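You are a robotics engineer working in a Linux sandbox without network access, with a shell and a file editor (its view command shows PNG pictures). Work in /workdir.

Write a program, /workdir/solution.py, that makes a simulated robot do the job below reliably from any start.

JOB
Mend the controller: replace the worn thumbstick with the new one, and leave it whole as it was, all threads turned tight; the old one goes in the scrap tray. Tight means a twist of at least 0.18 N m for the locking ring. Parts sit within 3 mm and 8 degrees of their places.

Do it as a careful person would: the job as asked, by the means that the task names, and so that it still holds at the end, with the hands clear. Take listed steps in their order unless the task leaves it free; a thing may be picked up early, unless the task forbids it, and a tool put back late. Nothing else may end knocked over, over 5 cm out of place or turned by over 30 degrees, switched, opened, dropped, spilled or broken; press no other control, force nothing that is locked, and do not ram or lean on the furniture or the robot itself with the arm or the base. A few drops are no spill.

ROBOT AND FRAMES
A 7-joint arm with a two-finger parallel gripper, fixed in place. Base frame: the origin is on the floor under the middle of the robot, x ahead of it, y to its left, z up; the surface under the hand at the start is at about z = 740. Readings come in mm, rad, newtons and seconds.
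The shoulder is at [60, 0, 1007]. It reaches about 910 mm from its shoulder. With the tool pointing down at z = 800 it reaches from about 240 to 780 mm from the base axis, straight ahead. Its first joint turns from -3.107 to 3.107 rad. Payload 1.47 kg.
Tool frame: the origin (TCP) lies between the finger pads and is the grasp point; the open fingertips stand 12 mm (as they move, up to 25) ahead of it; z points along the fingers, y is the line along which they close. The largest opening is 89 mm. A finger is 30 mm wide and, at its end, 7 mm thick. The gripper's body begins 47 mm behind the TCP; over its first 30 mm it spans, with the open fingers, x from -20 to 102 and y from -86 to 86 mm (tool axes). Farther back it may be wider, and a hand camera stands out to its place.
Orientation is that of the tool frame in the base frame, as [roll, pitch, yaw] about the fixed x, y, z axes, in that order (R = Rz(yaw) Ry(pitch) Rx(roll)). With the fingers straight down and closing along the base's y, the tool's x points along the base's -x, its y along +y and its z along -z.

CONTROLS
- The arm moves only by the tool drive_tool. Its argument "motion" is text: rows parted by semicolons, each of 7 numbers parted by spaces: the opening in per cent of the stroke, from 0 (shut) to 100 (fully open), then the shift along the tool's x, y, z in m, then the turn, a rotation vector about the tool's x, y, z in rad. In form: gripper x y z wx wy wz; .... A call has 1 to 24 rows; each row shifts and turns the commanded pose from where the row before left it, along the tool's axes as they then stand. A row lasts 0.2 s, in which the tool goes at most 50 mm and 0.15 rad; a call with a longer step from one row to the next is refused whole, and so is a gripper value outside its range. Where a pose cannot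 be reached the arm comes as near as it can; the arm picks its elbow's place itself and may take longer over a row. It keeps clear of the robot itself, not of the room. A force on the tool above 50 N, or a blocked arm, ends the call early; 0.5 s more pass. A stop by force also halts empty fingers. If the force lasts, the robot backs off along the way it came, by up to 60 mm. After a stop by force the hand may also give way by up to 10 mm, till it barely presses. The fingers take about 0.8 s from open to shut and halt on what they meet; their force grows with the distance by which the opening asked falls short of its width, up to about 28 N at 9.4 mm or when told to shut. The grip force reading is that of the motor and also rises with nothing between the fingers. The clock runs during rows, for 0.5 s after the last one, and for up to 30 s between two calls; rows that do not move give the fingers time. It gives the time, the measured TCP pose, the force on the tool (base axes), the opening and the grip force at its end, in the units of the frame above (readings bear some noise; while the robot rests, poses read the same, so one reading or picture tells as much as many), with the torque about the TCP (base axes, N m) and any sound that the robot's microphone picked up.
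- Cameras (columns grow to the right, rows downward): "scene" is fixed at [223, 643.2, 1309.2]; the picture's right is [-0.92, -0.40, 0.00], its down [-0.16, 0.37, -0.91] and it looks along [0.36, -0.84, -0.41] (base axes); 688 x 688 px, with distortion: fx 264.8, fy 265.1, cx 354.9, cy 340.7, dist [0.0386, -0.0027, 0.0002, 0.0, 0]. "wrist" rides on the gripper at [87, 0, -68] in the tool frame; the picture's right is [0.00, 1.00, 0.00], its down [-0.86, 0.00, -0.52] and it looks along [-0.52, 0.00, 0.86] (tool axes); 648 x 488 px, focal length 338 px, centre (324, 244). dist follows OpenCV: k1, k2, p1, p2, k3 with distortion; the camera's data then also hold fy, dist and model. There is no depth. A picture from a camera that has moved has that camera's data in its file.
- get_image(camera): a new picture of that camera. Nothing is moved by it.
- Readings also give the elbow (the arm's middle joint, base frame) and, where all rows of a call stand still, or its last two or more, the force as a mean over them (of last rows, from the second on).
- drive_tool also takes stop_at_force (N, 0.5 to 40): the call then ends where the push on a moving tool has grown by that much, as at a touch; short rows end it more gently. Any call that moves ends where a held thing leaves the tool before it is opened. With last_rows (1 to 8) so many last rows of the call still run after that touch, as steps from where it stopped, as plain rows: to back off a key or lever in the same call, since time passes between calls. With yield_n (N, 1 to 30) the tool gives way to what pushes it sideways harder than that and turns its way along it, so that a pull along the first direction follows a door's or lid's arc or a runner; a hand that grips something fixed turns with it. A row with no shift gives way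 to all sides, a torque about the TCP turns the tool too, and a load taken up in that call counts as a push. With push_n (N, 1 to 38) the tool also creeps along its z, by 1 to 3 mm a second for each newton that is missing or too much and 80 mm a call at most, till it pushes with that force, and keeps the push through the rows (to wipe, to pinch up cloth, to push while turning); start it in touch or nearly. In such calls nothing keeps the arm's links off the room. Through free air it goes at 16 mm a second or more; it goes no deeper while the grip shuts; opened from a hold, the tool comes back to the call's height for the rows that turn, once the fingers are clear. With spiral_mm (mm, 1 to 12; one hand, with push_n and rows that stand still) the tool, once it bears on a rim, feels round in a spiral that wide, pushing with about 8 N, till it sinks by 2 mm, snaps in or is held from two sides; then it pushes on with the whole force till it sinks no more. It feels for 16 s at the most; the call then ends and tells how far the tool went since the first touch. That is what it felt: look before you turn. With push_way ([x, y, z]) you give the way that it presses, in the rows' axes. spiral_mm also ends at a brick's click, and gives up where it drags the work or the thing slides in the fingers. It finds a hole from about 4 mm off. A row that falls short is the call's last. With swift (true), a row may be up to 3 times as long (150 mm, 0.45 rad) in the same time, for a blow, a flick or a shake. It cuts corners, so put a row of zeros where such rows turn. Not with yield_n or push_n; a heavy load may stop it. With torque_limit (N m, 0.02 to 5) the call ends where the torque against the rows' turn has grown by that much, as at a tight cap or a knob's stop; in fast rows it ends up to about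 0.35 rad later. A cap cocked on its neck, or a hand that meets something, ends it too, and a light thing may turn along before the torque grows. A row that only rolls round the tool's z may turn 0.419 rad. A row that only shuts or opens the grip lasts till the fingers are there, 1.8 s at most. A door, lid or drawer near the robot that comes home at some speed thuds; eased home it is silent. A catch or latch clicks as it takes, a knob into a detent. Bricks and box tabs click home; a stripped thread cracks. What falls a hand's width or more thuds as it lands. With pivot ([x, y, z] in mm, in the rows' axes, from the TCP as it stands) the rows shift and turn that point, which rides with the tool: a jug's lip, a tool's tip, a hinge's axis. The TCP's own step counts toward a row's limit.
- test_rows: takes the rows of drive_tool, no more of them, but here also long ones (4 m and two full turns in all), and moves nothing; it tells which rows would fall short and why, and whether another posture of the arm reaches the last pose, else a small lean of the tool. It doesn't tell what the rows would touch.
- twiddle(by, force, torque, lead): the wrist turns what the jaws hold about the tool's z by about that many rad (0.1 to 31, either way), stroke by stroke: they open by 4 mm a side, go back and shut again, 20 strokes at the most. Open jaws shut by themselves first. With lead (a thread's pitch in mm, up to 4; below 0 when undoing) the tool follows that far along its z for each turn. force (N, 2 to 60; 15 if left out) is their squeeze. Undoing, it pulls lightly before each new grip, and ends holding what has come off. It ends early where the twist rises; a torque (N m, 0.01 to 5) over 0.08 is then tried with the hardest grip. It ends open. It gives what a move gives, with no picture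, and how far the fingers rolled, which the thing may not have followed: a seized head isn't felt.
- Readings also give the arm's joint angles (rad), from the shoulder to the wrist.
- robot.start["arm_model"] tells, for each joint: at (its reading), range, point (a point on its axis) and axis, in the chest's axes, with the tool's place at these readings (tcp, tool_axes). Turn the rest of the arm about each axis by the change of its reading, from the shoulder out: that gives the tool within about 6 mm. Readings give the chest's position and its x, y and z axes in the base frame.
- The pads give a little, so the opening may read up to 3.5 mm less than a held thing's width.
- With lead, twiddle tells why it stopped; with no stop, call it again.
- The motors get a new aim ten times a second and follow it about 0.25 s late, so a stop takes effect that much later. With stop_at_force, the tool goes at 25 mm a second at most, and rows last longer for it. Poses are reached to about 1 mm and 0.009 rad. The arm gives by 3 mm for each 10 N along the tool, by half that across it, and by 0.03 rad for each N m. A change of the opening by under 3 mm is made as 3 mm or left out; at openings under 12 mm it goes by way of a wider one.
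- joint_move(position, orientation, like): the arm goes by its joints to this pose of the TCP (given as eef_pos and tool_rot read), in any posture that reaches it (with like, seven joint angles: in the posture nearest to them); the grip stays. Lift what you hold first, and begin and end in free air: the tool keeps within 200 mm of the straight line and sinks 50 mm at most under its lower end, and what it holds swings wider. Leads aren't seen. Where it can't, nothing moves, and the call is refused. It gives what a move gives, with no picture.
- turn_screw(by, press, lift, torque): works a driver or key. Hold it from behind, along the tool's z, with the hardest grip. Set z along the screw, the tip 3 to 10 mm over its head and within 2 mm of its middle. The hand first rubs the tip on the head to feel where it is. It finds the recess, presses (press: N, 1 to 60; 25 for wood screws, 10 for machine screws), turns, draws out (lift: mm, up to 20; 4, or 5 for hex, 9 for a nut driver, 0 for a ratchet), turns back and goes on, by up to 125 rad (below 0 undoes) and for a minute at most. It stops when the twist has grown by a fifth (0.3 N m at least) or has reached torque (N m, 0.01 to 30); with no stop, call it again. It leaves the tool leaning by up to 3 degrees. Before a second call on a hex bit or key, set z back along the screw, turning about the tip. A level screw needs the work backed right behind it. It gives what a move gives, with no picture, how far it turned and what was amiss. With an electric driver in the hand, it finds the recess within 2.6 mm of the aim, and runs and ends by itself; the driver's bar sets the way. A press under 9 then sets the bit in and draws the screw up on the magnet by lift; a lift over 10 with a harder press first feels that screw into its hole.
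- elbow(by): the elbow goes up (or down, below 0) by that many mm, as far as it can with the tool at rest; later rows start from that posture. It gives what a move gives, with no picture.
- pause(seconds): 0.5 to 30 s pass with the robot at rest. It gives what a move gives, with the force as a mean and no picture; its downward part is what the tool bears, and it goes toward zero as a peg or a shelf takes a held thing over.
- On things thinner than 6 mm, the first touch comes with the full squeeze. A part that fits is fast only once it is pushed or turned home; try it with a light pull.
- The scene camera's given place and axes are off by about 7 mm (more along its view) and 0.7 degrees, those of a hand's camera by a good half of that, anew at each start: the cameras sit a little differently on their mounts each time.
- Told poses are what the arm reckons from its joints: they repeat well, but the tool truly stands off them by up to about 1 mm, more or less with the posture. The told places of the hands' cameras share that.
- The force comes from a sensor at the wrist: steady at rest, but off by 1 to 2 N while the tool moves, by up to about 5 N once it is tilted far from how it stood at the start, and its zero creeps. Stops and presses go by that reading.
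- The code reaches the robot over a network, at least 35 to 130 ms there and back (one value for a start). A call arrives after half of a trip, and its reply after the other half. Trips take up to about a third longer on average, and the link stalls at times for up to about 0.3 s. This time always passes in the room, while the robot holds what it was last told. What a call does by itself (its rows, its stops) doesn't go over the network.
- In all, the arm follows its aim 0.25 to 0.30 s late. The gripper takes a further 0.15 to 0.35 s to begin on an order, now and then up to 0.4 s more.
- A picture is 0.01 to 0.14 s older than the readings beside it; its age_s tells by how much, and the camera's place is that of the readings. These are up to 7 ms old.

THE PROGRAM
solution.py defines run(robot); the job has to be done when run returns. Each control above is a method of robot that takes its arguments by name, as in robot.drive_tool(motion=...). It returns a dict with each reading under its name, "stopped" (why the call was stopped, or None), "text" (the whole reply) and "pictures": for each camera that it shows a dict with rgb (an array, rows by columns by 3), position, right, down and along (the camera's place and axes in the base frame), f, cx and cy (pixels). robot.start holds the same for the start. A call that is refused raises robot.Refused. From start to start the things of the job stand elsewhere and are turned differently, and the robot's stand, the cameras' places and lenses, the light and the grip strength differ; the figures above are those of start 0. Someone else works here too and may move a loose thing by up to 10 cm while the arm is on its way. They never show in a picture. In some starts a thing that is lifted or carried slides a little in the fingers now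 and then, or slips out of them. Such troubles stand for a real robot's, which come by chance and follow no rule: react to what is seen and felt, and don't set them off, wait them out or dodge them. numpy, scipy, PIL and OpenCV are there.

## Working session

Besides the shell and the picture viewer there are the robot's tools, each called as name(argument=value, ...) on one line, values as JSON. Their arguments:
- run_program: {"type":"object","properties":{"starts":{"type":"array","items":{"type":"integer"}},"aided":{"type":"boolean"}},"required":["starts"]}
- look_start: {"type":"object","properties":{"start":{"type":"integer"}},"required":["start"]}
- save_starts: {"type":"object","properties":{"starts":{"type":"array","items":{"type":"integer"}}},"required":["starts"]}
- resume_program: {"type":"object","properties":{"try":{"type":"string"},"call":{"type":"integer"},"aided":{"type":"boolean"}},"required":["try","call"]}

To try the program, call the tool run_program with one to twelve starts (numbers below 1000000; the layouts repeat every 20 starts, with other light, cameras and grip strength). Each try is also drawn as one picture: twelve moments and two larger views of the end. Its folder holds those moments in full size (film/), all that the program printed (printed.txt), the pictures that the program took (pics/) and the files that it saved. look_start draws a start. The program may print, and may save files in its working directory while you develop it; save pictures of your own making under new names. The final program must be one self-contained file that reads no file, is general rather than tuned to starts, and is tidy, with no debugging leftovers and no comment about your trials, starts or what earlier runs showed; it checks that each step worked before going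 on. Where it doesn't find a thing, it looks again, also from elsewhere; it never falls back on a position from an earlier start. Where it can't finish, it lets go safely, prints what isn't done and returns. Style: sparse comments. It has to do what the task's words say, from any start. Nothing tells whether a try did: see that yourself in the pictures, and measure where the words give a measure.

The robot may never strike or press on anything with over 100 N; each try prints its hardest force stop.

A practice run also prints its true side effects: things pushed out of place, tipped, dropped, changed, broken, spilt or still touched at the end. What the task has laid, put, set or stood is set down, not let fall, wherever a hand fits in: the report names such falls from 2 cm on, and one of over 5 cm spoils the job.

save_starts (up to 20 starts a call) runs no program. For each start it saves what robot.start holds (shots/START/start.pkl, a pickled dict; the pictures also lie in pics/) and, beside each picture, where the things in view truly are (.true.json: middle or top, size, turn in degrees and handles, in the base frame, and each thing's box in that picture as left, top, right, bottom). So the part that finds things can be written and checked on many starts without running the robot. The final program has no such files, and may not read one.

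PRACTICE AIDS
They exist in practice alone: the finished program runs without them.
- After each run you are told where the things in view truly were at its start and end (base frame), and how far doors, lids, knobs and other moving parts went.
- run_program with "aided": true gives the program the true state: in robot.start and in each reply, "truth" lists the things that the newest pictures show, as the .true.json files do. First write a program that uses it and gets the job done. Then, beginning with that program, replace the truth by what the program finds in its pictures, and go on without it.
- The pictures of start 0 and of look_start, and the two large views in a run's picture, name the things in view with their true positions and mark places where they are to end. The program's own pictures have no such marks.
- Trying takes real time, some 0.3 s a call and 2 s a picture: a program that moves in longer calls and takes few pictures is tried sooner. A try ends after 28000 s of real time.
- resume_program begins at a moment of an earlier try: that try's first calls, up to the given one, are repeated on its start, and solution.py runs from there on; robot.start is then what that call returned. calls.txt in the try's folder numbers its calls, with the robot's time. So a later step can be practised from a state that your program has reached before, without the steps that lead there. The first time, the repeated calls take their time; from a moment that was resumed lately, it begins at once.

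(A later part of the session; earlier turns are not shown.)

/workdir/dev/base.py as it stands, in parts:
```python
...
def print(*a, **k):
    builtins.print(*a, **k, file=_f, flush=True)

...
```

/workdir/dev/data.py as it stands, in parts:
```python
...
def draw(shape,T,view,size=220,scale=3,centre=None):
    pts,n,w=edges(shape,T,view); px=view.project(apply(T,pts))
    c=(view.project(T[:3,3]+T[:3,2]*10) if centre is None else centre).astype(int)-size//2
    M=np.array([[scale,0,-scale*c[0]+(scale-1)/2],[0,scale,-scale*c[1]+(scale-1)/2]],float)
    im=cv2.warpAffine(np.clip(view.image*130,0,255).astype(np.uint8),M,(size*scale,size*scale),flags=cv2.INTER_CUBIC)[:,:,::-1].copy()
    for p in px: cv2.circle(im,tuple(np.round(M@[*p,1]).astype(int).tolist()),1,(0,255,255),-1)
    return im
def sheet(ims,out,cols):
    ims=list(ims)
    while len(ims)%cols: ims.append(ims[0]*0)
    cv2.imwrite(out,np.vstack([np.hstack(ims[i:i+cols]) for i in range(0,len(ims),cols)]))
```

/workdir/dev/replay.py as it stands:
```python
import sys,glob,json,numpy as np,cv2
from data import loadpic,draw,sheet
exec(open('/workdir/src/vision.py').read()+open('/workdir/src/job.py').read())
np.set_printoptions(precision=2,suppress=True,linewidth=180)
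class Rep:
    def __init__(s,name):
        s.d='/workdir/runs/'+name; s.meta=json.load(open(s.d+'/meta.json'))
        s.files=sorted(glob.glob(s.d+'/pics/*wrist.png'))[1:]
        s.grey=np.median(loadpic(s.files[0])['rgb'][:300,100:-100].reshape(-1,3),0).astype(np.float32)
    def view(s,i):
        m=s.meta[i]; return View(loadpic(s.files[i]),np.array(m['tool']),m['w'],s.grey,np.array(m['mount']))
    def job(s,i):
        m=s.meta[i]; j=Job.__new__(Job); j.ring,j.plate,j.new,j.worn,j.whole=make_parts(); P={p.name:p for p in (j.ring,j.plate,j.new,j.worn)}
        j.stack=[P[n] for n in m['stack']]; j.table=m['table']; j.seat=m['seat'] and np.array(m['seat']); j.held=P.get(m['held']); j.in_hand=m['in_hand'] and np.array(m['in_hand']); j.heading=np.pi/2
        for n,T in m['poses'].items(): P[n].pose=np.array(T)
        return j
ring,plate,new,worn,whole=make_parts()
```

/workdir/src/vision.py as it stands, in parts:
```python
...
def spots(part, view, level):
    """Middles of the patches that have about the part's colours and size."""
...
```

View /workdir/tmp/a.png

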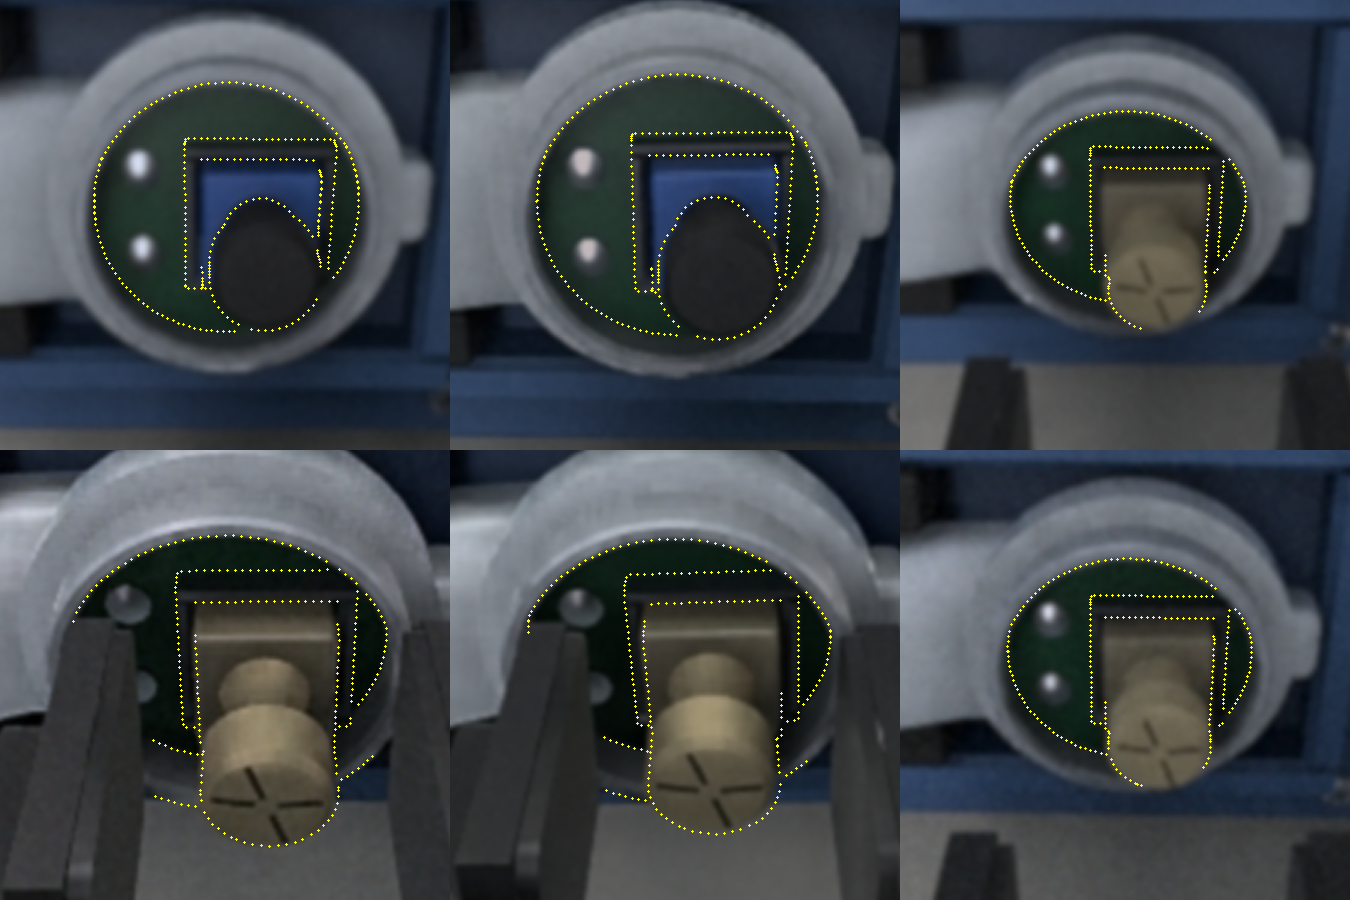

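```bash
cd /workdir && for s in 2 6; do sed -n '/^INSERT locking/,/^SCREW_ON/p' runs/020_start$s/log.txt | grep -vE ' pic ' | cut -c1-175 | head -32; done; sed -n '/^INSERT new/,/^PICK face/p' runs/020_start2/log.txt | grep -vE ' pic ' | cut -c1-175
```

```text
INSERT locking ring
   #153 t248 [602.6, 68.0, 851.1] [3.136, 0.002, 1.574] e [-0.1  0.4 -0.8] F [-0.7, -0.7, -0.4] T [0.08, -0.11, 0.0] w 56.1 
   #154 t250 [725.5, 166.3, 853.9] [3.135, 0.0, 1.574] e [-0.3  0.3  0. ] F [-0.6, -0.2, -0.6] T [0.01, -0.1, -0.01] w 56.1 
  see_in_hand True [0.8] (array([ 0. , -0.5, -0.9]), array([-0.2,  0.3]), 'ERR [0.1 0.3 0.5] yaw 0.0 tilt 0.2/0')
  see_controller True [0.77] ('[726.  201.8 769.9] y1.5 t0.0', [688.0, 200.0, 763.0], -89.0)
   #156 t251 [726.1, 201.9, 854.2] [3.131, 0.009, 1.572] e [-0.2  0.1  0.3] F [-0.8, -0.3, -0.2] T [0.02, -0.13, 0.0] w 56.1 
   #157 t253 [726.8, 201.9, 820.7] [3.131, 0.007, 1.572] e [0.5 0.2 1.2] F [-0.5, -0.4, 0.3] T [0.03, -0.09, 0.0] w 56.1 
  see_in_hand True [0.99] (array([ 0.1, -0.5, -0.9]), array([-0.4,  0.4]), 'ERR [-0.5  0.8  0.3] yaw 0.0 tilt 0.2/0')
   #159 t254 [725.4, 202.0, 811.7] [3.134, -0.002, 1.572] e [-1.   0.2 -0.8] F [-0.3, -0.6, 0.5] T [0.07, -0.06, 0.01] w 56.1 stop_at_force=3.5 
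   #160 t256 [727.6, 201.5, 806.4] [3.142, 0.01, 1.581] e [ 1.3 -0.3 -0.1] F [-0.1, -0.6, -0.1] T [0.06, -0.01, 0.01] w 56.1 stop_at_force=3.5 
   #161 t258 [727.1, 201.4, 805.5] [3.133, 0.005, 1.572] e [ 0.8 -0.4 10. ] F [-0.6, -0.2, 1.0] T [0.0, -0.03, 0.0] w 56.1 stop_at_force=3.5 STOP stopped in row 5: touche
   #162 t263 [727.1, 201.8, 805.5] [3.133, 0.005, 1.572] e [0.  0.4 0. ] F [-1.1, -1.1, 3.6] T [0.06, 0.03, 0.01] w 56.1 push_n=4 
   #163 t264 [726.5, 201.8, 816.7] [3.138, -0.002, 1.582] e [ 0.2  0.  -2.8] F [-0.5, -0.4, -0.1] T [0.04, -0.07, 0.0] w 56.1 
   #164 t265 [726.6, 201.5, 851.0] [3.138, 0.007, 1.581] e [ 0.2 -0.3 -2.9] F [-0.5, -0.6, -0.2] T [0.05, -0.09, -0.01] w 56.1 
   #165 t266 [726.5, 201.3, 817.2] [3.138, 0.007, 1.581] e [ 0.2 -0.6 -2.3] F [0.1, -0.5, -0.5] T [0.04, 0.01, 0.0] w 56.1 
  see_in_hand True [0.99] (array([ 0. , -0. , -0.9]), array([-0.7,  0.3]), 'ERR [-0.5  0.2 -0.1] yaw 0.0 tilt 0.3/0')
   #167 t268 [726.4, 202.5, 811.6] [3.136, 0.007, 1.572] e [ 0.1  0.6 -0.9] F [-0.4, -0.6, 0.2] T [0.05, -0.06, 0.01] w 56.1 stop_at_force=3.5 
   #168 t269 [725.9, 202.1, 806.6] [3.138, 0.007, 1.572] e [-0.4  0.2  0.1] F [-0.4, -0.5, 0.1] T [0.05, -0.06, 0.01] w 56.1 stop_at_force=3.5 
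   #169 t271 [726.4, 201.4, 805.4] [3.136, 0.007, 1.572] e [ 0.  -0.4  9.9] F [-0.5, -0.4, 0.4] T [0.03, -0.08, 0.0] w 56.1 stop_at_force=3.5 STOP stopped in row 5: touche
   #170 t276 [726.2, 201.5, 803.9] [3.138, 0.005, 1.573] e [-0.2  0.1 -1.5] F [-0.8, -0.7, 3.5] T [0.07, 0.06, 0.0] w 56.1 push_n=4 
   #171 t277 [726.5, 201.9, 817.4] [3.13, 0.01, 1.576] e [ 0.2  0.1 -2.1] F [-0.7, -0.2, 0.1] T [0.0, -0.11, -0.01] w 56.1 
   #172 t278 [724.9, 202.3, 850.9] [3.131, 0.011, 1.578] e [-1.   0.3 -3. ] F [-0.2, -0.5, -0.3] T [0.04, -0.03, -0.01] w 56.1 
   #173 t279 [726.1, 202.5, 817.9] [3.129, 0.009, 1.576] e [ 0.2  0.5 -1.5] F [-0.1, -0.6, 0.1] T [0.06, -0.01, 0.0] w 56.1 
  see_in_hand True [0.99] (array([ 0. , -0.4, -0.9]), array([-6.6,  1.1]), 'ERR [-0.   0.3  0.6] yaw 0.0 tilt 6.1/6')
PARK locking ring
   #175 t280 [725.2, 202.3, 849.3] [3.131, 0.01, 1.576] e [-0.7  0.3 -2.6] F [-0.4, -0.3, -0.2] T [0.02, -0.05, -0.01] w 56.1 
   #176 t282 [610.4, 70.0, 849.4] [3.14, 0.117, 1.581] e [ 0.2 -0.3 -2.5] F [0.2, -0.4, 0.0] T [0.04, 0.01, -0.01] w 56.1 
   #177 t283 [611.0, 69.6, 796.6] [3.14, 0.117, 1.581] e [ 0.8 -0.7 -2.2] F [-0.5, -0.4, -0.1] T [0.03, -0.08, 0.0] w 56.1 
  see_in_hand True [1.0] (array([ 0. , -0.1, -0.9]), array([-6.3,  1.1]), 'ERR [-0.   0.6  0.4] yaw 0.0 tilt 1.1/1')
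   #179 t284 [610.4, 69.9, 782.8] [3.133, 0.115, 1.579] e [ 0.5 -0.3 -3. ] F [-0.3, -0.5, 0.0] T [0.04, -0.05, 0.01] w 56.1 
   #180 t288 [610.4, 70.1, 764.3] [3.136, 0.107, 1.571] e [ 0.4 -0.2 16.5] F [-0.1, -0.7, 0.7] T [0.07, -0.02, 0.01] w 56.1 stop_at_force=3.5 STOP stopped in row 15: touch
   #181 t289 [610.4, 70.1, 764.3] [3.136, 0.107, 1.573] e [0. 0. 0.] F [0.01, -0.44, 0.32] T [0.01, 0.01, 0.01] w 70.4 
INSERT locking ring
   #151 t250 [512.2, 71.9, 851.6] [3.136, 0.005, 1.583] e [-1.  -0.3 -0.2] F [-0.2, -0.1, -0.6] T [0.01, -0.04, 0.01] w 56.5 
   #152 t251 [623.4, 165.8, 853.4] [3.136, 0.005, 1.583] e [-0.8 -0.3 -0.4] F [-0.1, -0.1, -0.7] T [0.0, -0.02, 0.01] w 56.5 
  see_in_hand True [0.82] (array([ 2. , -0.2,  0.1]), array([-0.3, -0. ]), 'ERR [-0.8  0.7 -0. ] yaw 0.0 tilt 0.3/0')
  see_controller True [0.74] ('[624.3 201.7 769.8] y2.0 t0.0', [586.0, 200.0, 763.0], -88.0)
   #154 t252 [623.8, 200.2, 853.6] [3.134, 0.005, 1.585] e [-0.7  0.4 -0.2] F [0.2, -0.6, -0.4] T [0.07, 0.02, 0.01] w 56.5 
   #155 t254 [623.8, 200.0, 820.5] [3.134, 0.005, 1.585] e [-0.7  0.2  0.1] F [0.0, -0.1, -0.3] T [0.0, -0.01, 0.0] w 56.5 
  see_in_hand True [0.97] (array([ 1.6, -0.2, -0.2]), array([-0.5,  0.1]), 'ERR [-0.3  0.5  0.4] yaw 0.0 tilt 0.4/0')
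   #157 t256 [624.4, 200.3, 813.4] [-3.14, 0.007, 1.585] e [-0.1  0.4 -0. ] F [0.0, -0.3, -0.3] T [0.04, 0.01, 0.01] w 56.5 stop_at_force=3.5 
   #158 t257 [624.4, 199.1, 806.9] [-3.14, 0.007, 1.585] e [-0.1 -0.8 -0.5] F [0.0, -0.2, -0.4] T [0.03, -0.01, 0.0] w 56.5 stop_at_force=3.5 
   #159 t258 [625.0, 199.4, 806.3] [-3.14, 0.007, 1.585] e [ 0.5 -0.4  9.9] F [-0.1, -0.2, -0.5] T [0.02, -0.01, 0.0] w 56.5 stop_at_force=3.5 STOP stopped in row 4: touche
   #160 t264 [625.1, 199.9, 805.1] [-3.14, 0.005, 1.585] e [ 0.1  0.5 -1.2] F [-1.5, -1.0, 4.0] T [0.05, 0.1, 0.04] w 56.5 push_n=4 
   #161 t265 [623.8, 199.5, 818.0] [-3.14, 0.007, 1.585] e [-0.7 -0.4 -2.4] F [-0.4, -0.2, -0.3] T [0.02, -0.05, -0.01] w 56.5 
   #162 t266 [623.7, 199.0, 851.7] [-3.14, 0.005, 1.585] e [-0.8 -1.2 -2.1] F [0.0, -0.3, -0.5] T [0.03, 0.0, 0.0] w 56.5 
   #163 t267 [623.5, 199.3, 816.8] [-3.14, 0.007, 1.585] e [-1.  -1.  -3.3] F [-0.1, -0.3, -0.4] T [0.04, -0.03, 0.0] w 56.5 
  see_in_hand True [0.45, 0.98] (array([ 1.7, -0.4, -0.1]), array([-6.3,  0.6]), 'ERR [-0.9  0.9  0.6] yaw 0.0 tilt 6.0/6')
   #165 t269 [624.5, 200.8, 851.9] [3.135, 0.108, 1.583] e [ 0.1 -1.2 -1.9] F [-0.1, -0.1, -0.6] T [0.0, -0.02, 0.0] w 56.5 
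   #166 t270 [624.4, 201.2, 817.6] [3.135, 0.108, 1.583] e [-0.  -0.8 -2.7] F [-0.2, -0.1, -0.6] T [0.0, -0.03, 0.0] w 56.5 
  see_in_hand True [0.98] (array([ 1.7, -0.3, -0.1]), array([-6.4,  0.6]), 'ERR [-0.7  0.9  0.3] yaw 0.0 tilt 0.3/1')
   #168 t271 [624.0, 202.6, 813.4] [3.135, 0.108, 1.585] e [-0.4  0.6  0.1] F [-0.1, -0.2, -0.5] T [0.02, -0.02, 0.0] w 56.5 stop_at_force=3.5 
   #169 t273 [624.1, 201.6, 806.9] [3.124, 0.115, 1.583] e [-0.4 -0.4 -0.3] F [-0.3, -0.1, -0.3] T [0.01, -0.04, 0.01] w 56.5 stop_at_force=3.5 
   #170 t275 [625.2, 201.8, 799.8] [3.133, 0.108, 1.583] e [ 0.8 -0.2  3.5] F [-0.7, -0.2, 0.0] T [0.01, -0.1, 0.0] w 56.5 stop_at_force=3.5 STOP stopped in row 8: touche
   #171 t276 [625.3, 201.8, 799.8] [3.133, 0.108, 1.583] e [0.1 0.  0. ] F [-0.47, -0.17, -0.21] T [0.02, -0.06, 0.01] w 70.3 
   #172 t278 [624.8, 207.5, 849.7] [3.133, 0.106, 1.583] e [0.1 0.3 0.2] F [-0.1, -0.4, -0.8] T [0.04, -0.02, -0.01] w 70.3 
  is_seated locking ring True [0.98] ('[ 1.2 -1.  -0.3] y0.0 t0.6', 'ERR [-0.6 -0.3 -0.3] yaw 0.0 tilt 0.6/0')
 = insert True
SCREW_ON
INSERT new thumbstick
   #105 t187 [613.8, 373.2, 852.3] [3.14, -0.007, 1.815] e [ 0.5 -0.5  0.4] F [-0.3, -0.4, -0.1] T [0.04, -0.06, 0.0] w 15.2 
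   #106 t190 [729.2, 164.7, 853.9] [3.138, -0.007, 1.576] e [-0.7 -0.5  0. ] F [-0.1, 0.1, 0.3] T [-0.04, -0.02, 0.0] w 15.2 
  see_in_hand True [0.84] (array([ 0.2, -0.1, -2.3]), array([ 0.3, -0.2]), 'ERR [ 0.2 -1.  -0.8] yaw -0.3 tilt 0.4/0')
  see_controller True [0.78] ('[725.2 200.  769.9] y0.7 t0.0', [687.0, 199.0, 763.0], -89.0)
   #108 t191 [729.4, 198.6, 852.9] [-3.142, -0.01, 1.574] e [-1.  -1.2 -1. ] F [0.2, -0.7, 0.0] T [0.08, 0.02, 0.0] w 15.2 
   #109 t192 [730.3, 199.1, 822.2] [-3.142, -0.012, 1.574] e [-0.1 -0.7 -0.3] F [0.0, -0.1, 0.4] T [-0.01, -0.02, 0.0] w 15.2 
  see_in_hand True [0.83] (array([ 0.2, -0.1, -1.9]), array([-1.3,  0.2]), 'ERR [ 0.2 -1.2 -1.8] yaw -0.9 tilt 2.0/1')
   #111 t194 [730.3, 199.1, 815.9] [-3.136, -0.002, 1.574] e [-0.1 -0.7  0.3] F [-0.1, -0.2, 0.1] T [0.02, -0.02, 0.01] w 15.2 stop_at_force=3.5 
   #112 t195 [730.1, 200.4, 811.3] [-3.133, -0.01, 1.583] e [-0.3  0.6 -0.8] F [-0.4, -0.3, 0.2] T [0.03, -0.07, 0.0] w 15.2 stop_at_force=3.5 
   #113 t196 [730.3, 201.0, 810.2] [3.138, -0.003, 1.574] e [-0.2  1.2  6.6] F [-0.1, -0.4, 0.9] T [0.02, -0.01, 0.01] w 15.2 stop_at_force=3.5 STOP stopped in row 5: touche
   #114 t202 [730.6, 200.8, 810.1] [3.136, -0.007, 1.574] e [ 0.3 -0.2 -0.1] F [-1.4, -1.0, 4.3] T [0.09, -0.01, 0.0] w 15.2 push_n=4 
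   #115 t203 [729.6, 199.0, 820.0] [-3.129, 0.0, 1.583] e [-0.8 -0.8 -2.6] F [-0.8, -0.7, -0.3] T [0.09, -0.1, 0.0] w 15.2 
   #116 t204 [729.8, 199.5, 851.0] [-3.142, 0.026, 1.583] e [-0.5 -0.7 -2.9] F [-0.1, -0.7, -0.2] T [0.07, -0.03, 0.0] w 15.2 
   #117 t205 [729.8, 199.9, 820.3] [3.14, 0.026, 1.583] e [-0.5 -0.3 -2.7] F [-0.3, -0.3, 0.1] T [0.03, -0.05, 0.0] w 15.2 
  see_in_hand True [0.84] (array([ 0.3, -0.1, -1.9]), array([-1. ,  0.6]), 'ERR [-0.4 -1.2 -1.8] yaw -0.4 tilt 0.7/2')
   #119 t206 [729.7, 199.8, 815.1] [3.141, 0.026, 1.591] e [-0.6 -0.4 -0.9] F [-0.4, -0.4, -0.2] T [0.04, -0.05, 0.0] w 15.2 stop_at_force=3.5 
   #120 t207 [731.1, 200.4, 813.6] [-3.14, 0.017, 1.583] e [0.8 0.3 1.1] F [-0.3, -0.5, -0.2] T [0.05, -0.06, 0.0] w 15.2 stop_at_force=3.5 
   #121 t209 [730.7, 200.3, 805.6] [3.138, 0.024, 1.583] e [0.4 0.1 1.7] F [-0.3, -0.6, 2.5] T [0.07, -0.04, 0.01] w 15.2 stop_at_force=3.5 
   #122 t210 [730.1, 200.3, 803.4] [3.138, 0.024, 1.583] e [-0.2  0.1 -0.5] F [-0.28, -0.4, 1.43] T [0.04, -0.05, 0.0] w 28.8 
   #123 t212 [729.5, 201.4, 853.4] [3.138, 0.024, 1.583] e [-0.6  0.  -0.5] F [-0.8, -0.6, -0.3] T [0.06, -0.11, 0.02] w 28.8 
  is_seated new thumbstick True [0.93] ('[-0.   1.1  1.3] y0.4 t0.3', 'ERR [0.1 0.1 1.2] yaw 0.2 tilt 0.3/0')
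 = insert True
PICK face plate
```

```bash
cd /workdir && sed -n '/^PICK new/,/^PICK face/p' runs/020_start19/log.txt | cut -c1-165 | head -48; cd dev; export OMP_NUM_THREADS=1 OPENBLAS_NUM_THREADS=1 && cat > t5.py <<'E'
from replay import *
ims=[]
for n,i in (('17',17),('19',17),('12',17),('12',18),('1',17),('1',18)):
    R=Rep('020_start'+n); v=R.view(i); j=R.job(i)
    ims.append(draw(j.new.shape,j.new.pose,v,size=240,scale=2))
    print(n,spots(j.new,v,741))
sheet(ims,'../tmp/a.png',3)
E
python3 t5.py
```

```text
PICK new thumbstick
   #97 t188 [655.0, 425.5, 851.0] [3.138, -0.526, 0.625] e [-1.1  0.3 -1.2] F [-0.2, -0.5, 0.6] T [0.05, 0.03, 0.02] w 31.2 
   #98 t189 [654.3, 425.0, 823.3] [3.136, -0.524, 0.625] e [-1.8 -0.2 -1.3] F [0.0, -0.5, -0.1] T [0.07, 0.0, 0.04] w 31.2 
   #99 pic 17
  see new thumbstick False [0.38] ('[684.6 445.6 738.9] y-10.8 t0.2', 'ERR [ 8.6 -0.4 -5.5] yaw 3.2 tilt 0.2/0')
HUNT new thumbstick
   #100 t190 [654.2, 425.4, 851.2] [3.136, -0.52, 0.625] e [-1.9  0.2 -1. ] F [0.3, -0.2, 0.0] T [0.02, 0.04, 0.02] w 88.8 
   #101 t193 [579.4, 371.3, 929.7] [-3.141, 0.0, 1.592] e [-1.6 -0.4 -0.5] F [0.1, -0.2, 0.0] T [0.03, 0.02, 0.0] w 88.8 
   #102 pic 18
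   #103 t197 [579.7, 371.4, 929.6] [3.14, 0.002, 2.586] e [-1.3 -0.3 -0.6] F [0.1, -0.4, 0.0] T [0.07, 0.01, 0.01] w 88.8 
   #104 pic 19
   #105 t202 [652.4, 425.4, 851.5] [3.142, -0.52, 0.623] e [-1.5 -0.5 -0.7] F [0.1, -0.5, 0.0] T [0.06, 0.02, 0.04] w 32.0 
   #106 t203 [652.6, 425.5, 821.8] [3.138, -0.52, 0.627] e [-1.4 -0.4 -1.5] F [0.2, -0.4, -0.3] T [0.05, 0.01, 0.02] w 32.0 
   #107 pic 20
  see new thumbstick True [1.0] ('[676.1 445.  741.4] y-13.8 t0.4', 'ERR [ 0.  -1.1 -3. ] yaw 0.2 tilt 0.4/0')
   #108 t204 [653.6, 429.6, 810.3] [3.138, -0.522, 0.627] e [-1.3  0.  -1.2] F [0.3, -0.7, -0.1] T [0.1, 0.03, 0.06] w 32.0 
   #109 t206 [663.7, 436.3, 792.4] [3.14, -0.52, 0.625] e [-0.1  0.2 -0. ] F [0.2, -0.2, 0.0] T [0.04, 0.02, 0.02] w 32.0 stop_at_force=5 
   #110 t208 [667.7, 439.1, 783.7] [3.139, -0.529, 0.634] e [-0.2  0.2 -0.1] F [-0.1, -0.2, 0.2] T [0.02, 0.01, 0.01] w 32.0 stop_at_force=5 
   #111 pic 21
  see new thumbstick True [0.75] ('[675.2 444.4 742.7] y-13.4 t1.8', 'ERR [-0.4 -1.4 -1.7] yaw 0.6 tilt 1.8/0')
   #112 t209 [667.8, 438.8, 783.7] [3.139, -0.529, 0.634] e [-0.1 -0.1 -0.1] F [-0.08, -0.25, 0.21] T [0.03, 0.02, 0.01] w 15.6 
INSERT new thumbstick
PARK new thumbstick
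   #113 t211 [667.2, 438.7, 852.2] [3.139, -0.529, 0.635] e [-0.7 -0.2  0. ] F [0.1, -0.4, -0.1] T [0.05, 0.01, 0.02] w 15.6 
   #114 t213 [519.2, 182.9, 851.0] [-3.136, -0.564, 0.628] e [ 0.1 -1.  -1.2] F [0.5, -0.4, -0.1] T [0.04, 0.06, 0.04] w 15.6 
   #115 t214 [518.9, 182.9, 813.2] [-3.135, -0.56, 0.626] e [-0.1 -1.  -2.8] F [-0.9, -0.5, -1.7] T [0.09, -0.12, 0.01] w 15.6 
   #116 pic 22
  see_in_hand True [0.88] (array([5.6, 1.7, 2.8]), array([29.5,  0.7]), 'ERR [-0.2 -0.2 -0.1] yaw 0.1 tilt 1.5/2')
   #117 t215 [516.9, 182.9, 797.9] [-3.14, -0.543, 0.63] e [ 1.  -0.7 -0.6] F [0.6, -0.4, 0.0] T [0.04, 0.06, 0.03] w 15.6 
   #118 t219 [516.4, 183.1, 779.6] [-3.138, -0.543, 0.63] e [ 0.5 -0.5 19.1] F [0.2, -0.4, 0.3] T [0.05, 0.02, 0.04] w 15.6 stop_at_force=3.5 STOP stopped in row 15:
   #119 t220 [516.4, 183.1, 779.6] [-3.138, -0.543, 0.63] e [0. 0. 0.] F [0.22, -0.36, 0.03] T [0.04, 0.01, 0.03] w 29.2 
   #120 t222 [494.8, 168.0, 822.0] [-3.14, -0.543, 0.63] e [-0.8  0.3 -0.4] F [0.1, -0.3, -0.1] T [0.05, 0.01, 0.03] w 29.2 
   #121 pic 23
  see new thumbstick True [1.0] ('[525.2 189.3 741.1] y-13.7 t0.4', 'ERR [ 0.2 -0.8  0.7] yaw 0.3 tilt 0.4/0')
 = park True
 = insert False
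PICK new thumbstick
   #122 t223 [495.8, 167.7, 851.8] [-3.139, -0.543, 0.625] e [ 0.2 -0.  -0.4] F [0.4, -0.3, -0.2] T [0.05, 0.02, 0.03] w 32.0 
   #123 t226 [525.5, 188.6, 852.2] [-3.138, 0.002, 1.299] e [ 0.2 -0.6 -0. ] F [0.1, -0.1, -0.2] T [0.0, 0.0, 0.0] w 32.0 
   #124 t227 [525.2, 189.2, 829.9] [-3.14, 0.0, 1.306] e [-0.1  0.   0.3] F [0.2, -0.4, 0.2] T [0.07, 0.01, 0.01] w 32.0 
   #125 pic 24
  see new thumbstick True [1.0] ('[525.2 188.9 739.9] y-13.8 t0.3', 'ERR [ 0.3 -1.  -0.5] yaw 0.2 tilt 0.3/0')
   #126 t228 [525.6, 189.0, 810.6] [-3.14, -0.002, 1.298] e [0.2 0.  0.2] F [0.1, -0.3, -0.3] T [0.05, 0.02, 0.01] w 32.0 
   #127 t230 [524.8, 188.5, 787.3] [-3.14, 0.0, 1.305] e [-0.6 -0.5 -1.1] F [0.2, -0.5, 0.1] T [0.07, 0.02, 0.01] w 32.0 stop_at_force=5 
   #128 t232 [526.2, 189.5, 779.6] [3.136, 0.004, 1.306] e [0.9 0.5 1.2] F [0.1, -0.2, -0.1] T [0.03, 0.01, 0.0] w 32.0 stop_at_force=5 
   #129 pic 25
  see new thumbstick True [0.95] ('[525.3 189.5 740.1] y-13.9 t0.3', 'ERR [ 0.4 -0.5 -0.3] yaw 0.1 tilt 0.3/0')
   #130 t233 [526.2, 189.3, 779.6] [3.136, 0.004, 1.306] e [0.9 0.3 1.2] F [0.03, -0.3, 0.04] T [0.03, 0.01, 0.0] w 15.2 
17 []
19 [array([689., 260.]), array([687.16, 250.32])]
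12 [array([717.  , 242.33])]
12 [array([736., 448.]), array([732., 442.])]
1 [array([693., 372.])]
1 [array([692., 370.]), array([677., 268.])]
```

View /workdir/tmp/a.png

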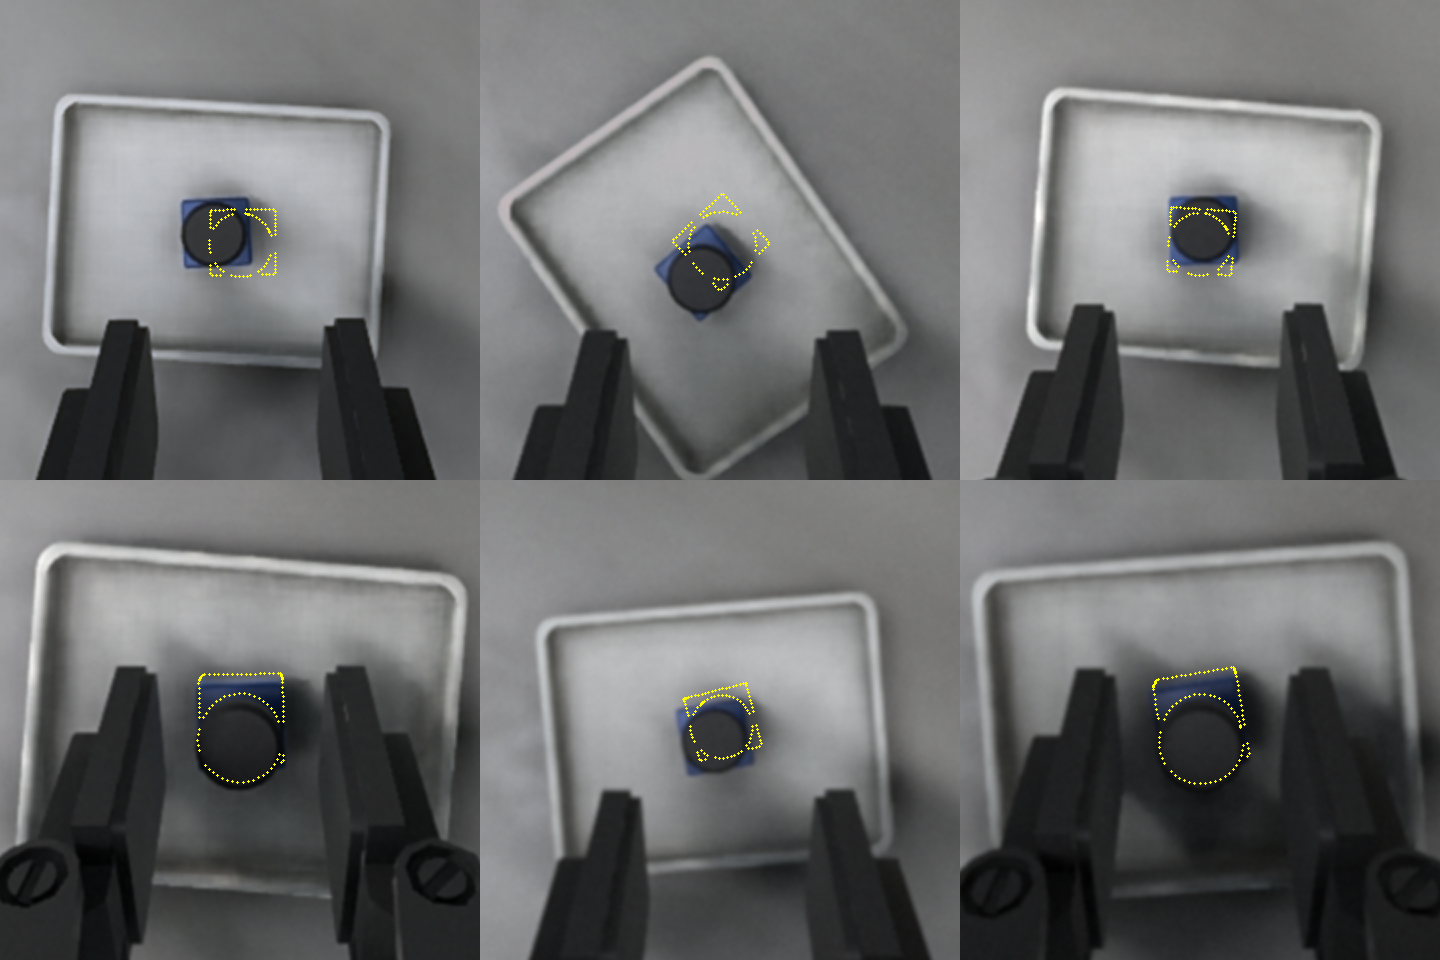

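```bash
cd /workdir && for d in runs/020_start*; do echo "$(basename $d) strokes $(sed -n '/^SCREW_ON/,/= screw_on/p' $d/log.txt | grep -c torque_limit) stopT $(grep 'torque_limit.*STOP' $d/log.txt | sed 's/.*T \[\([^]]*\)\].*/\1/' | cut -d, -f3) : $(sed -n '/^TIGHTEN/,/= tighten/p' $d/log.txt | grep '#' | sed 's/.*T \[\([^]]*\)\].*/\1/' | cut -d, -f3 | tr -d '\n') $(grep is_seated $d/log.txt | tail -1 | cut -c25-70)"; done; for s in 9 25; do grep -E '^[A-Z!]|see|= ' runs/020_start$s/log.txt | sed -n '/PICK worn/,/PICK face/p' | sed 's/array//g' | cut -c1-150; done
```

```text
020_start1 strokes 0 stopT  :  ck True [0.86] ('[ 0.5  0.4 -0.7] y0.7 t0.7', 
020_start12 strokes 7 stopT  -0.03 :  -0.01 -0.01 -0.01 -0.01 -0.01 0.25 0.32  True [0.93] ('[ 0.1 -1.1  0.4] y-0.0 t0.3', '
020_start17 strokes 7 stopT  0.0 :  0.01 0.01 0.0 0.0 0.14 0.3 0.32 0.38  True [0.89] ('[-0.5 -2.2 -0.4] y-0.0 t0.8', '
020_start19 strokes 0 stopT  :  ck True [0.95] ('[0.6 1.1 1.1] y1.1 t1.0', 'ER
020_start2 strokes 7 stopT  0.03 :  0.0 0.0 0.01 0.12 0.08 0.26 0.36  True [0.91] ('[-0.3 -2.1  0.8] y0.0 t0.6', 'E
020_start25 strokes 7 stopT  -0.01 :  0.02 0.02 0.02 0.03 0.03 0.15 0.34 0.36  True [0.84] ('[ 0.  -1.3 -0.2] y-0.0 t0.6', '
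020_start3 strokes 7 stopT  0.01 :  -0.01 0.0 0.01 0.01 0.02 0.27 0.35  True [0.85] ('[-1.1 -1.5  0.3] y0.0 t1.1', 'E
020_start4 strokes 7 stopT  -0.02 :  -0.01 0.0 -0.01 0.0 0.01 0.14 0.3 0.35  True [0.89] ('[-0.5 -2.6  0.3] y0.0 t0.7', 'E
020_start6 strokes 7 stopT  -0.01 :  0.0 0.01 0.0 0.01 0.08 0.26 0.31 0.36  True [0.98] ('[ 0.3 -2.8 -0.4] y-0.1 t1.2', '
020_start7 strokes 7 stopT  0.01 :  0.02 0.01 0.02 0.02 0.04 0.21 0.29 0.34  True [0.94] ('[ 0.3 -1.9  0.1] y-0.0 t0.8', '
020_start8 strokes 0 stopT  :  
020_start9 strokes 7 stopT  -0.09 :  0.0 0.01 0.02 0.01 0.01 0.15 0.35  True [0.88] ('[-0.7 -0.8  0.3] y-0.0 t0.2', '
PICK worn thumbstick
  see_controller True [0.64] ('[624.9  99.5 770.4] y-0.4 t0.0', [587.0, 99.0, 763.0], -90.0)
  see worn thumbstick True [0.64] ('[629.9  99.5 770.8] y-0.4 t0.0', 'ERR [-0.1  0.5  0.4] yaw -0.4 tilt 0.0/0')
  see_controller True [0.63] ('[625.2  98.9 770.4] y-0.0 t0.0', [587.0, 99.0, 763.0], -90.0)
  see worn thumbstick True [0.63] ('[630.2  98.9 770.8] y-0.0 t0.0', 'ERR [ 0.2 -0.1  0.4] yaw -0.0 tilt 0.0/0')
SCRAP worn thumbstick
  see_in_hand True [0.0, 0.57] (([-11.1,  -0.2,  10.3]), ([19.3,  1.6]), 'ERR [  0.5 -15.5  -9.2] yaw 0.4 tilt 19.8/0')
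 = scrap True
PICK new thumbstick
  see new thumbstick True [0.99] ('[568.9 347.5 743. ] y33.1 t0.9', 'ERR [-0.  -0.7 -1.4] yaw 0.1 tilt 0.9/0')
  see new thumbstick True [0.95] ('[569.1 347.5 744.8] y32.9 t1.2', 'ERR [ 0.2 -0.8  0.4] yaw -0.1 tilt 1.2/0')
INSERT new thumbstick
  see_in_hand True [0.89] (([ 0.1, -0.3, -2.7]), ([-0.7,  0.5]), 'ERR [-0.1 -1.3 -0. ] yaw 0.1 tilt 0.9/1')
  see_controller True [0.73] ('[625.2  99.3 770.4] y-0.1 t0.0', [587.0, 99.0, 763.0], -90.0)
PARK new thumbstick
  see_in_hand True [0.86] (([ 0.4, -0.4, -2.6]), ([-0.2,  0.3]), 'ERR [ 0.3 -1.1  0.6] yaw -0.1 tilt 0.9/1')
  see new thumbstick True [1.0] ('[531.  -33.3 741.1] y-0.5 t0.5', 'ERR [-0.  -0.4  0.7] yaw -0.5 tilt 0.5/0')
 = park True
 = insert False
PICK new thumbstick
  see new thumbstick True [1.0] ('[530.7 -33.  740.5] y-0.6 t0.6', 'ERR [-0.4 -0.1  0.1] yaw -0.6 tilt 0.6/0')
  see new thumbstick True [0.98] ('[530.6 -33.8 740.7] y-0.6 t0.8', 'ERR [-0.4 -1.   0.3] yaw -0.6 tilt 0.8/0')
INSERT new thumbstick
  see_in_hand True [0.77] (([-0.8, -0.5,  0.4]), ([-1.2, -0.1]), 'ERR [ 0.2 -0.9  0.2] yaw 0.0 tilt 0.8/0')
  see_controller True [0.77] ('[625.   99.6 770.4] y0.1 t0.0', [587.0, 99.0, 763.0], -90.0)
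  see_in_hand True [0.82] (([-0.8, -0.3,  0.5]), ([-1.5, -0. ]), 'ERR [-0.5 -0.7 -0.2] yaw -0.0 tilt 0.2/1')
 = insert True
PICK face plate
PICK worn thumbstick
  see_controller True [0.74] ('[674.4 149.3 770.3] y-0.2 t0.0', [636.0, 149.0, 763.0], -90.0)
  see worn thumbstick True [0.74] ('[679.4 149.3 770.7] y-0.2 t0.0', 'ERR [0.4 0.3 0.3] yaw -0.2 tilt 0.0/0')
  see_controller True [0.82] ('[674.1 149.2 770.3] y-0.1 t0.0', [636.0, 149.0, 763.0], -90.0)
  see worn thumbstick True [0.82] ('[679.1 149.2 770.7] y-0.1 t0.0', 'ERR [0.1 0.2 0.3] yaw -0.1 tilt 0.0/0')
SCRAP worn thumbstick
  see_in_hand True [0.0, 0.57] (([ 3.6, -0.2, -1.3]), ([31.6, -0.2]), 'ERR [ 0.6 -1.6  4.3] yaw 7.5 tilt 33.2/0')
 = scrap True
PICK new thumbstick
  see new thumbstick True [0.99] ('[601.3 293.6 741.1] y38.6 t0.3', 'ERR [ 0.4 -1.5 -3.3] yaw -0.4 tilt 0.3/0')
  see new thumbstick True [0.99] ('[601.4 293.8 743. ] y39.1 t0.8', 'ERR [ 0.6 -1.4 -1.4] yaw 0.1 tilt 0.8/0')
INSERT new thumbstick
!! insert new thumbstick Dropped 
PICK new thumbstick
  see new thumbstick True [0.0, 0.79, 0.38, 0.29, 0.67, 0.26, 0.28, 0.79] ('[718.3 235.1 750.1] y44.9 t92.5', 'ERR [0.  0.3 0.4] yaw -31.1 tilt 92.5/9
  see new thumbstick True [0.94] ('[719.2 234.2 748.5] y11.4 t93.9', 'ERR [ 1.  -0.3 -1.5] yaw 25.4 tilt 93.9/94')
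  see new thumbstick True [0.75, 0.74, 0.74, 0.0] ('[719.8 234.1 748.6] y-6.1 t94.2', 'ERR [ 1.7 -0.4 -1.5] yaw 7.9 tilt 94.2/94')
INSERT new thumbstick
PARK new thumbstick
  see_in_hand True [0.96] (([-1. , -0.2,  4.6]), ([56.9,  6.2]), 'ERR [ 0.1 -0.6  1.4] yaw 1.5 tilt 18.3/17')
  see new thumbstick True [0.39, 1.0, 1.0] ('[497.5 251.9 736.7] y-6.8 t1.0', 'ERR [ 1.7  2.1 -3.7] yaw 0.2 tilt 1.0/0')
 = park True
 = insert False
PICK new thumbstick
  see new thumbstick True [1.0] ('[496.2 248.  739. ] y-6.4 t0.1', 'ERR [ 0.3 -2.  -1.4] yaw 0.6 tilt 0.1/0')
  see new thumbstick True [0.97] ('[496.5 248.4 739.6] y-6.4 t0.5', 'ERR [ 0.5 -1.8 -0.8] yaw 0.6 tilt 0.5/0')
INSERT new thumbstick
  see_in_hand True [0.81] (([-0. , -0.7, -0.1]), ([-0.7, -1. ]), 'ERR [ 0.  -1.3 -0.4] yaw 3.6 tilt 1.1/0')
  see_controller True [0.81] ('[673.7 149.2 770.3] y0.2 t0.0', [636.0, 149.0, 763.0], -90.0)
  see_in_hand True [0.81] (([-0.4, -0.2, -0.2]), ([-1.4, -0.8]), 'ERR [ 0.2 -0.9 -1. ] yaw 1.5 tilt 0.5/1')
 = insert True
PICK face plate
```

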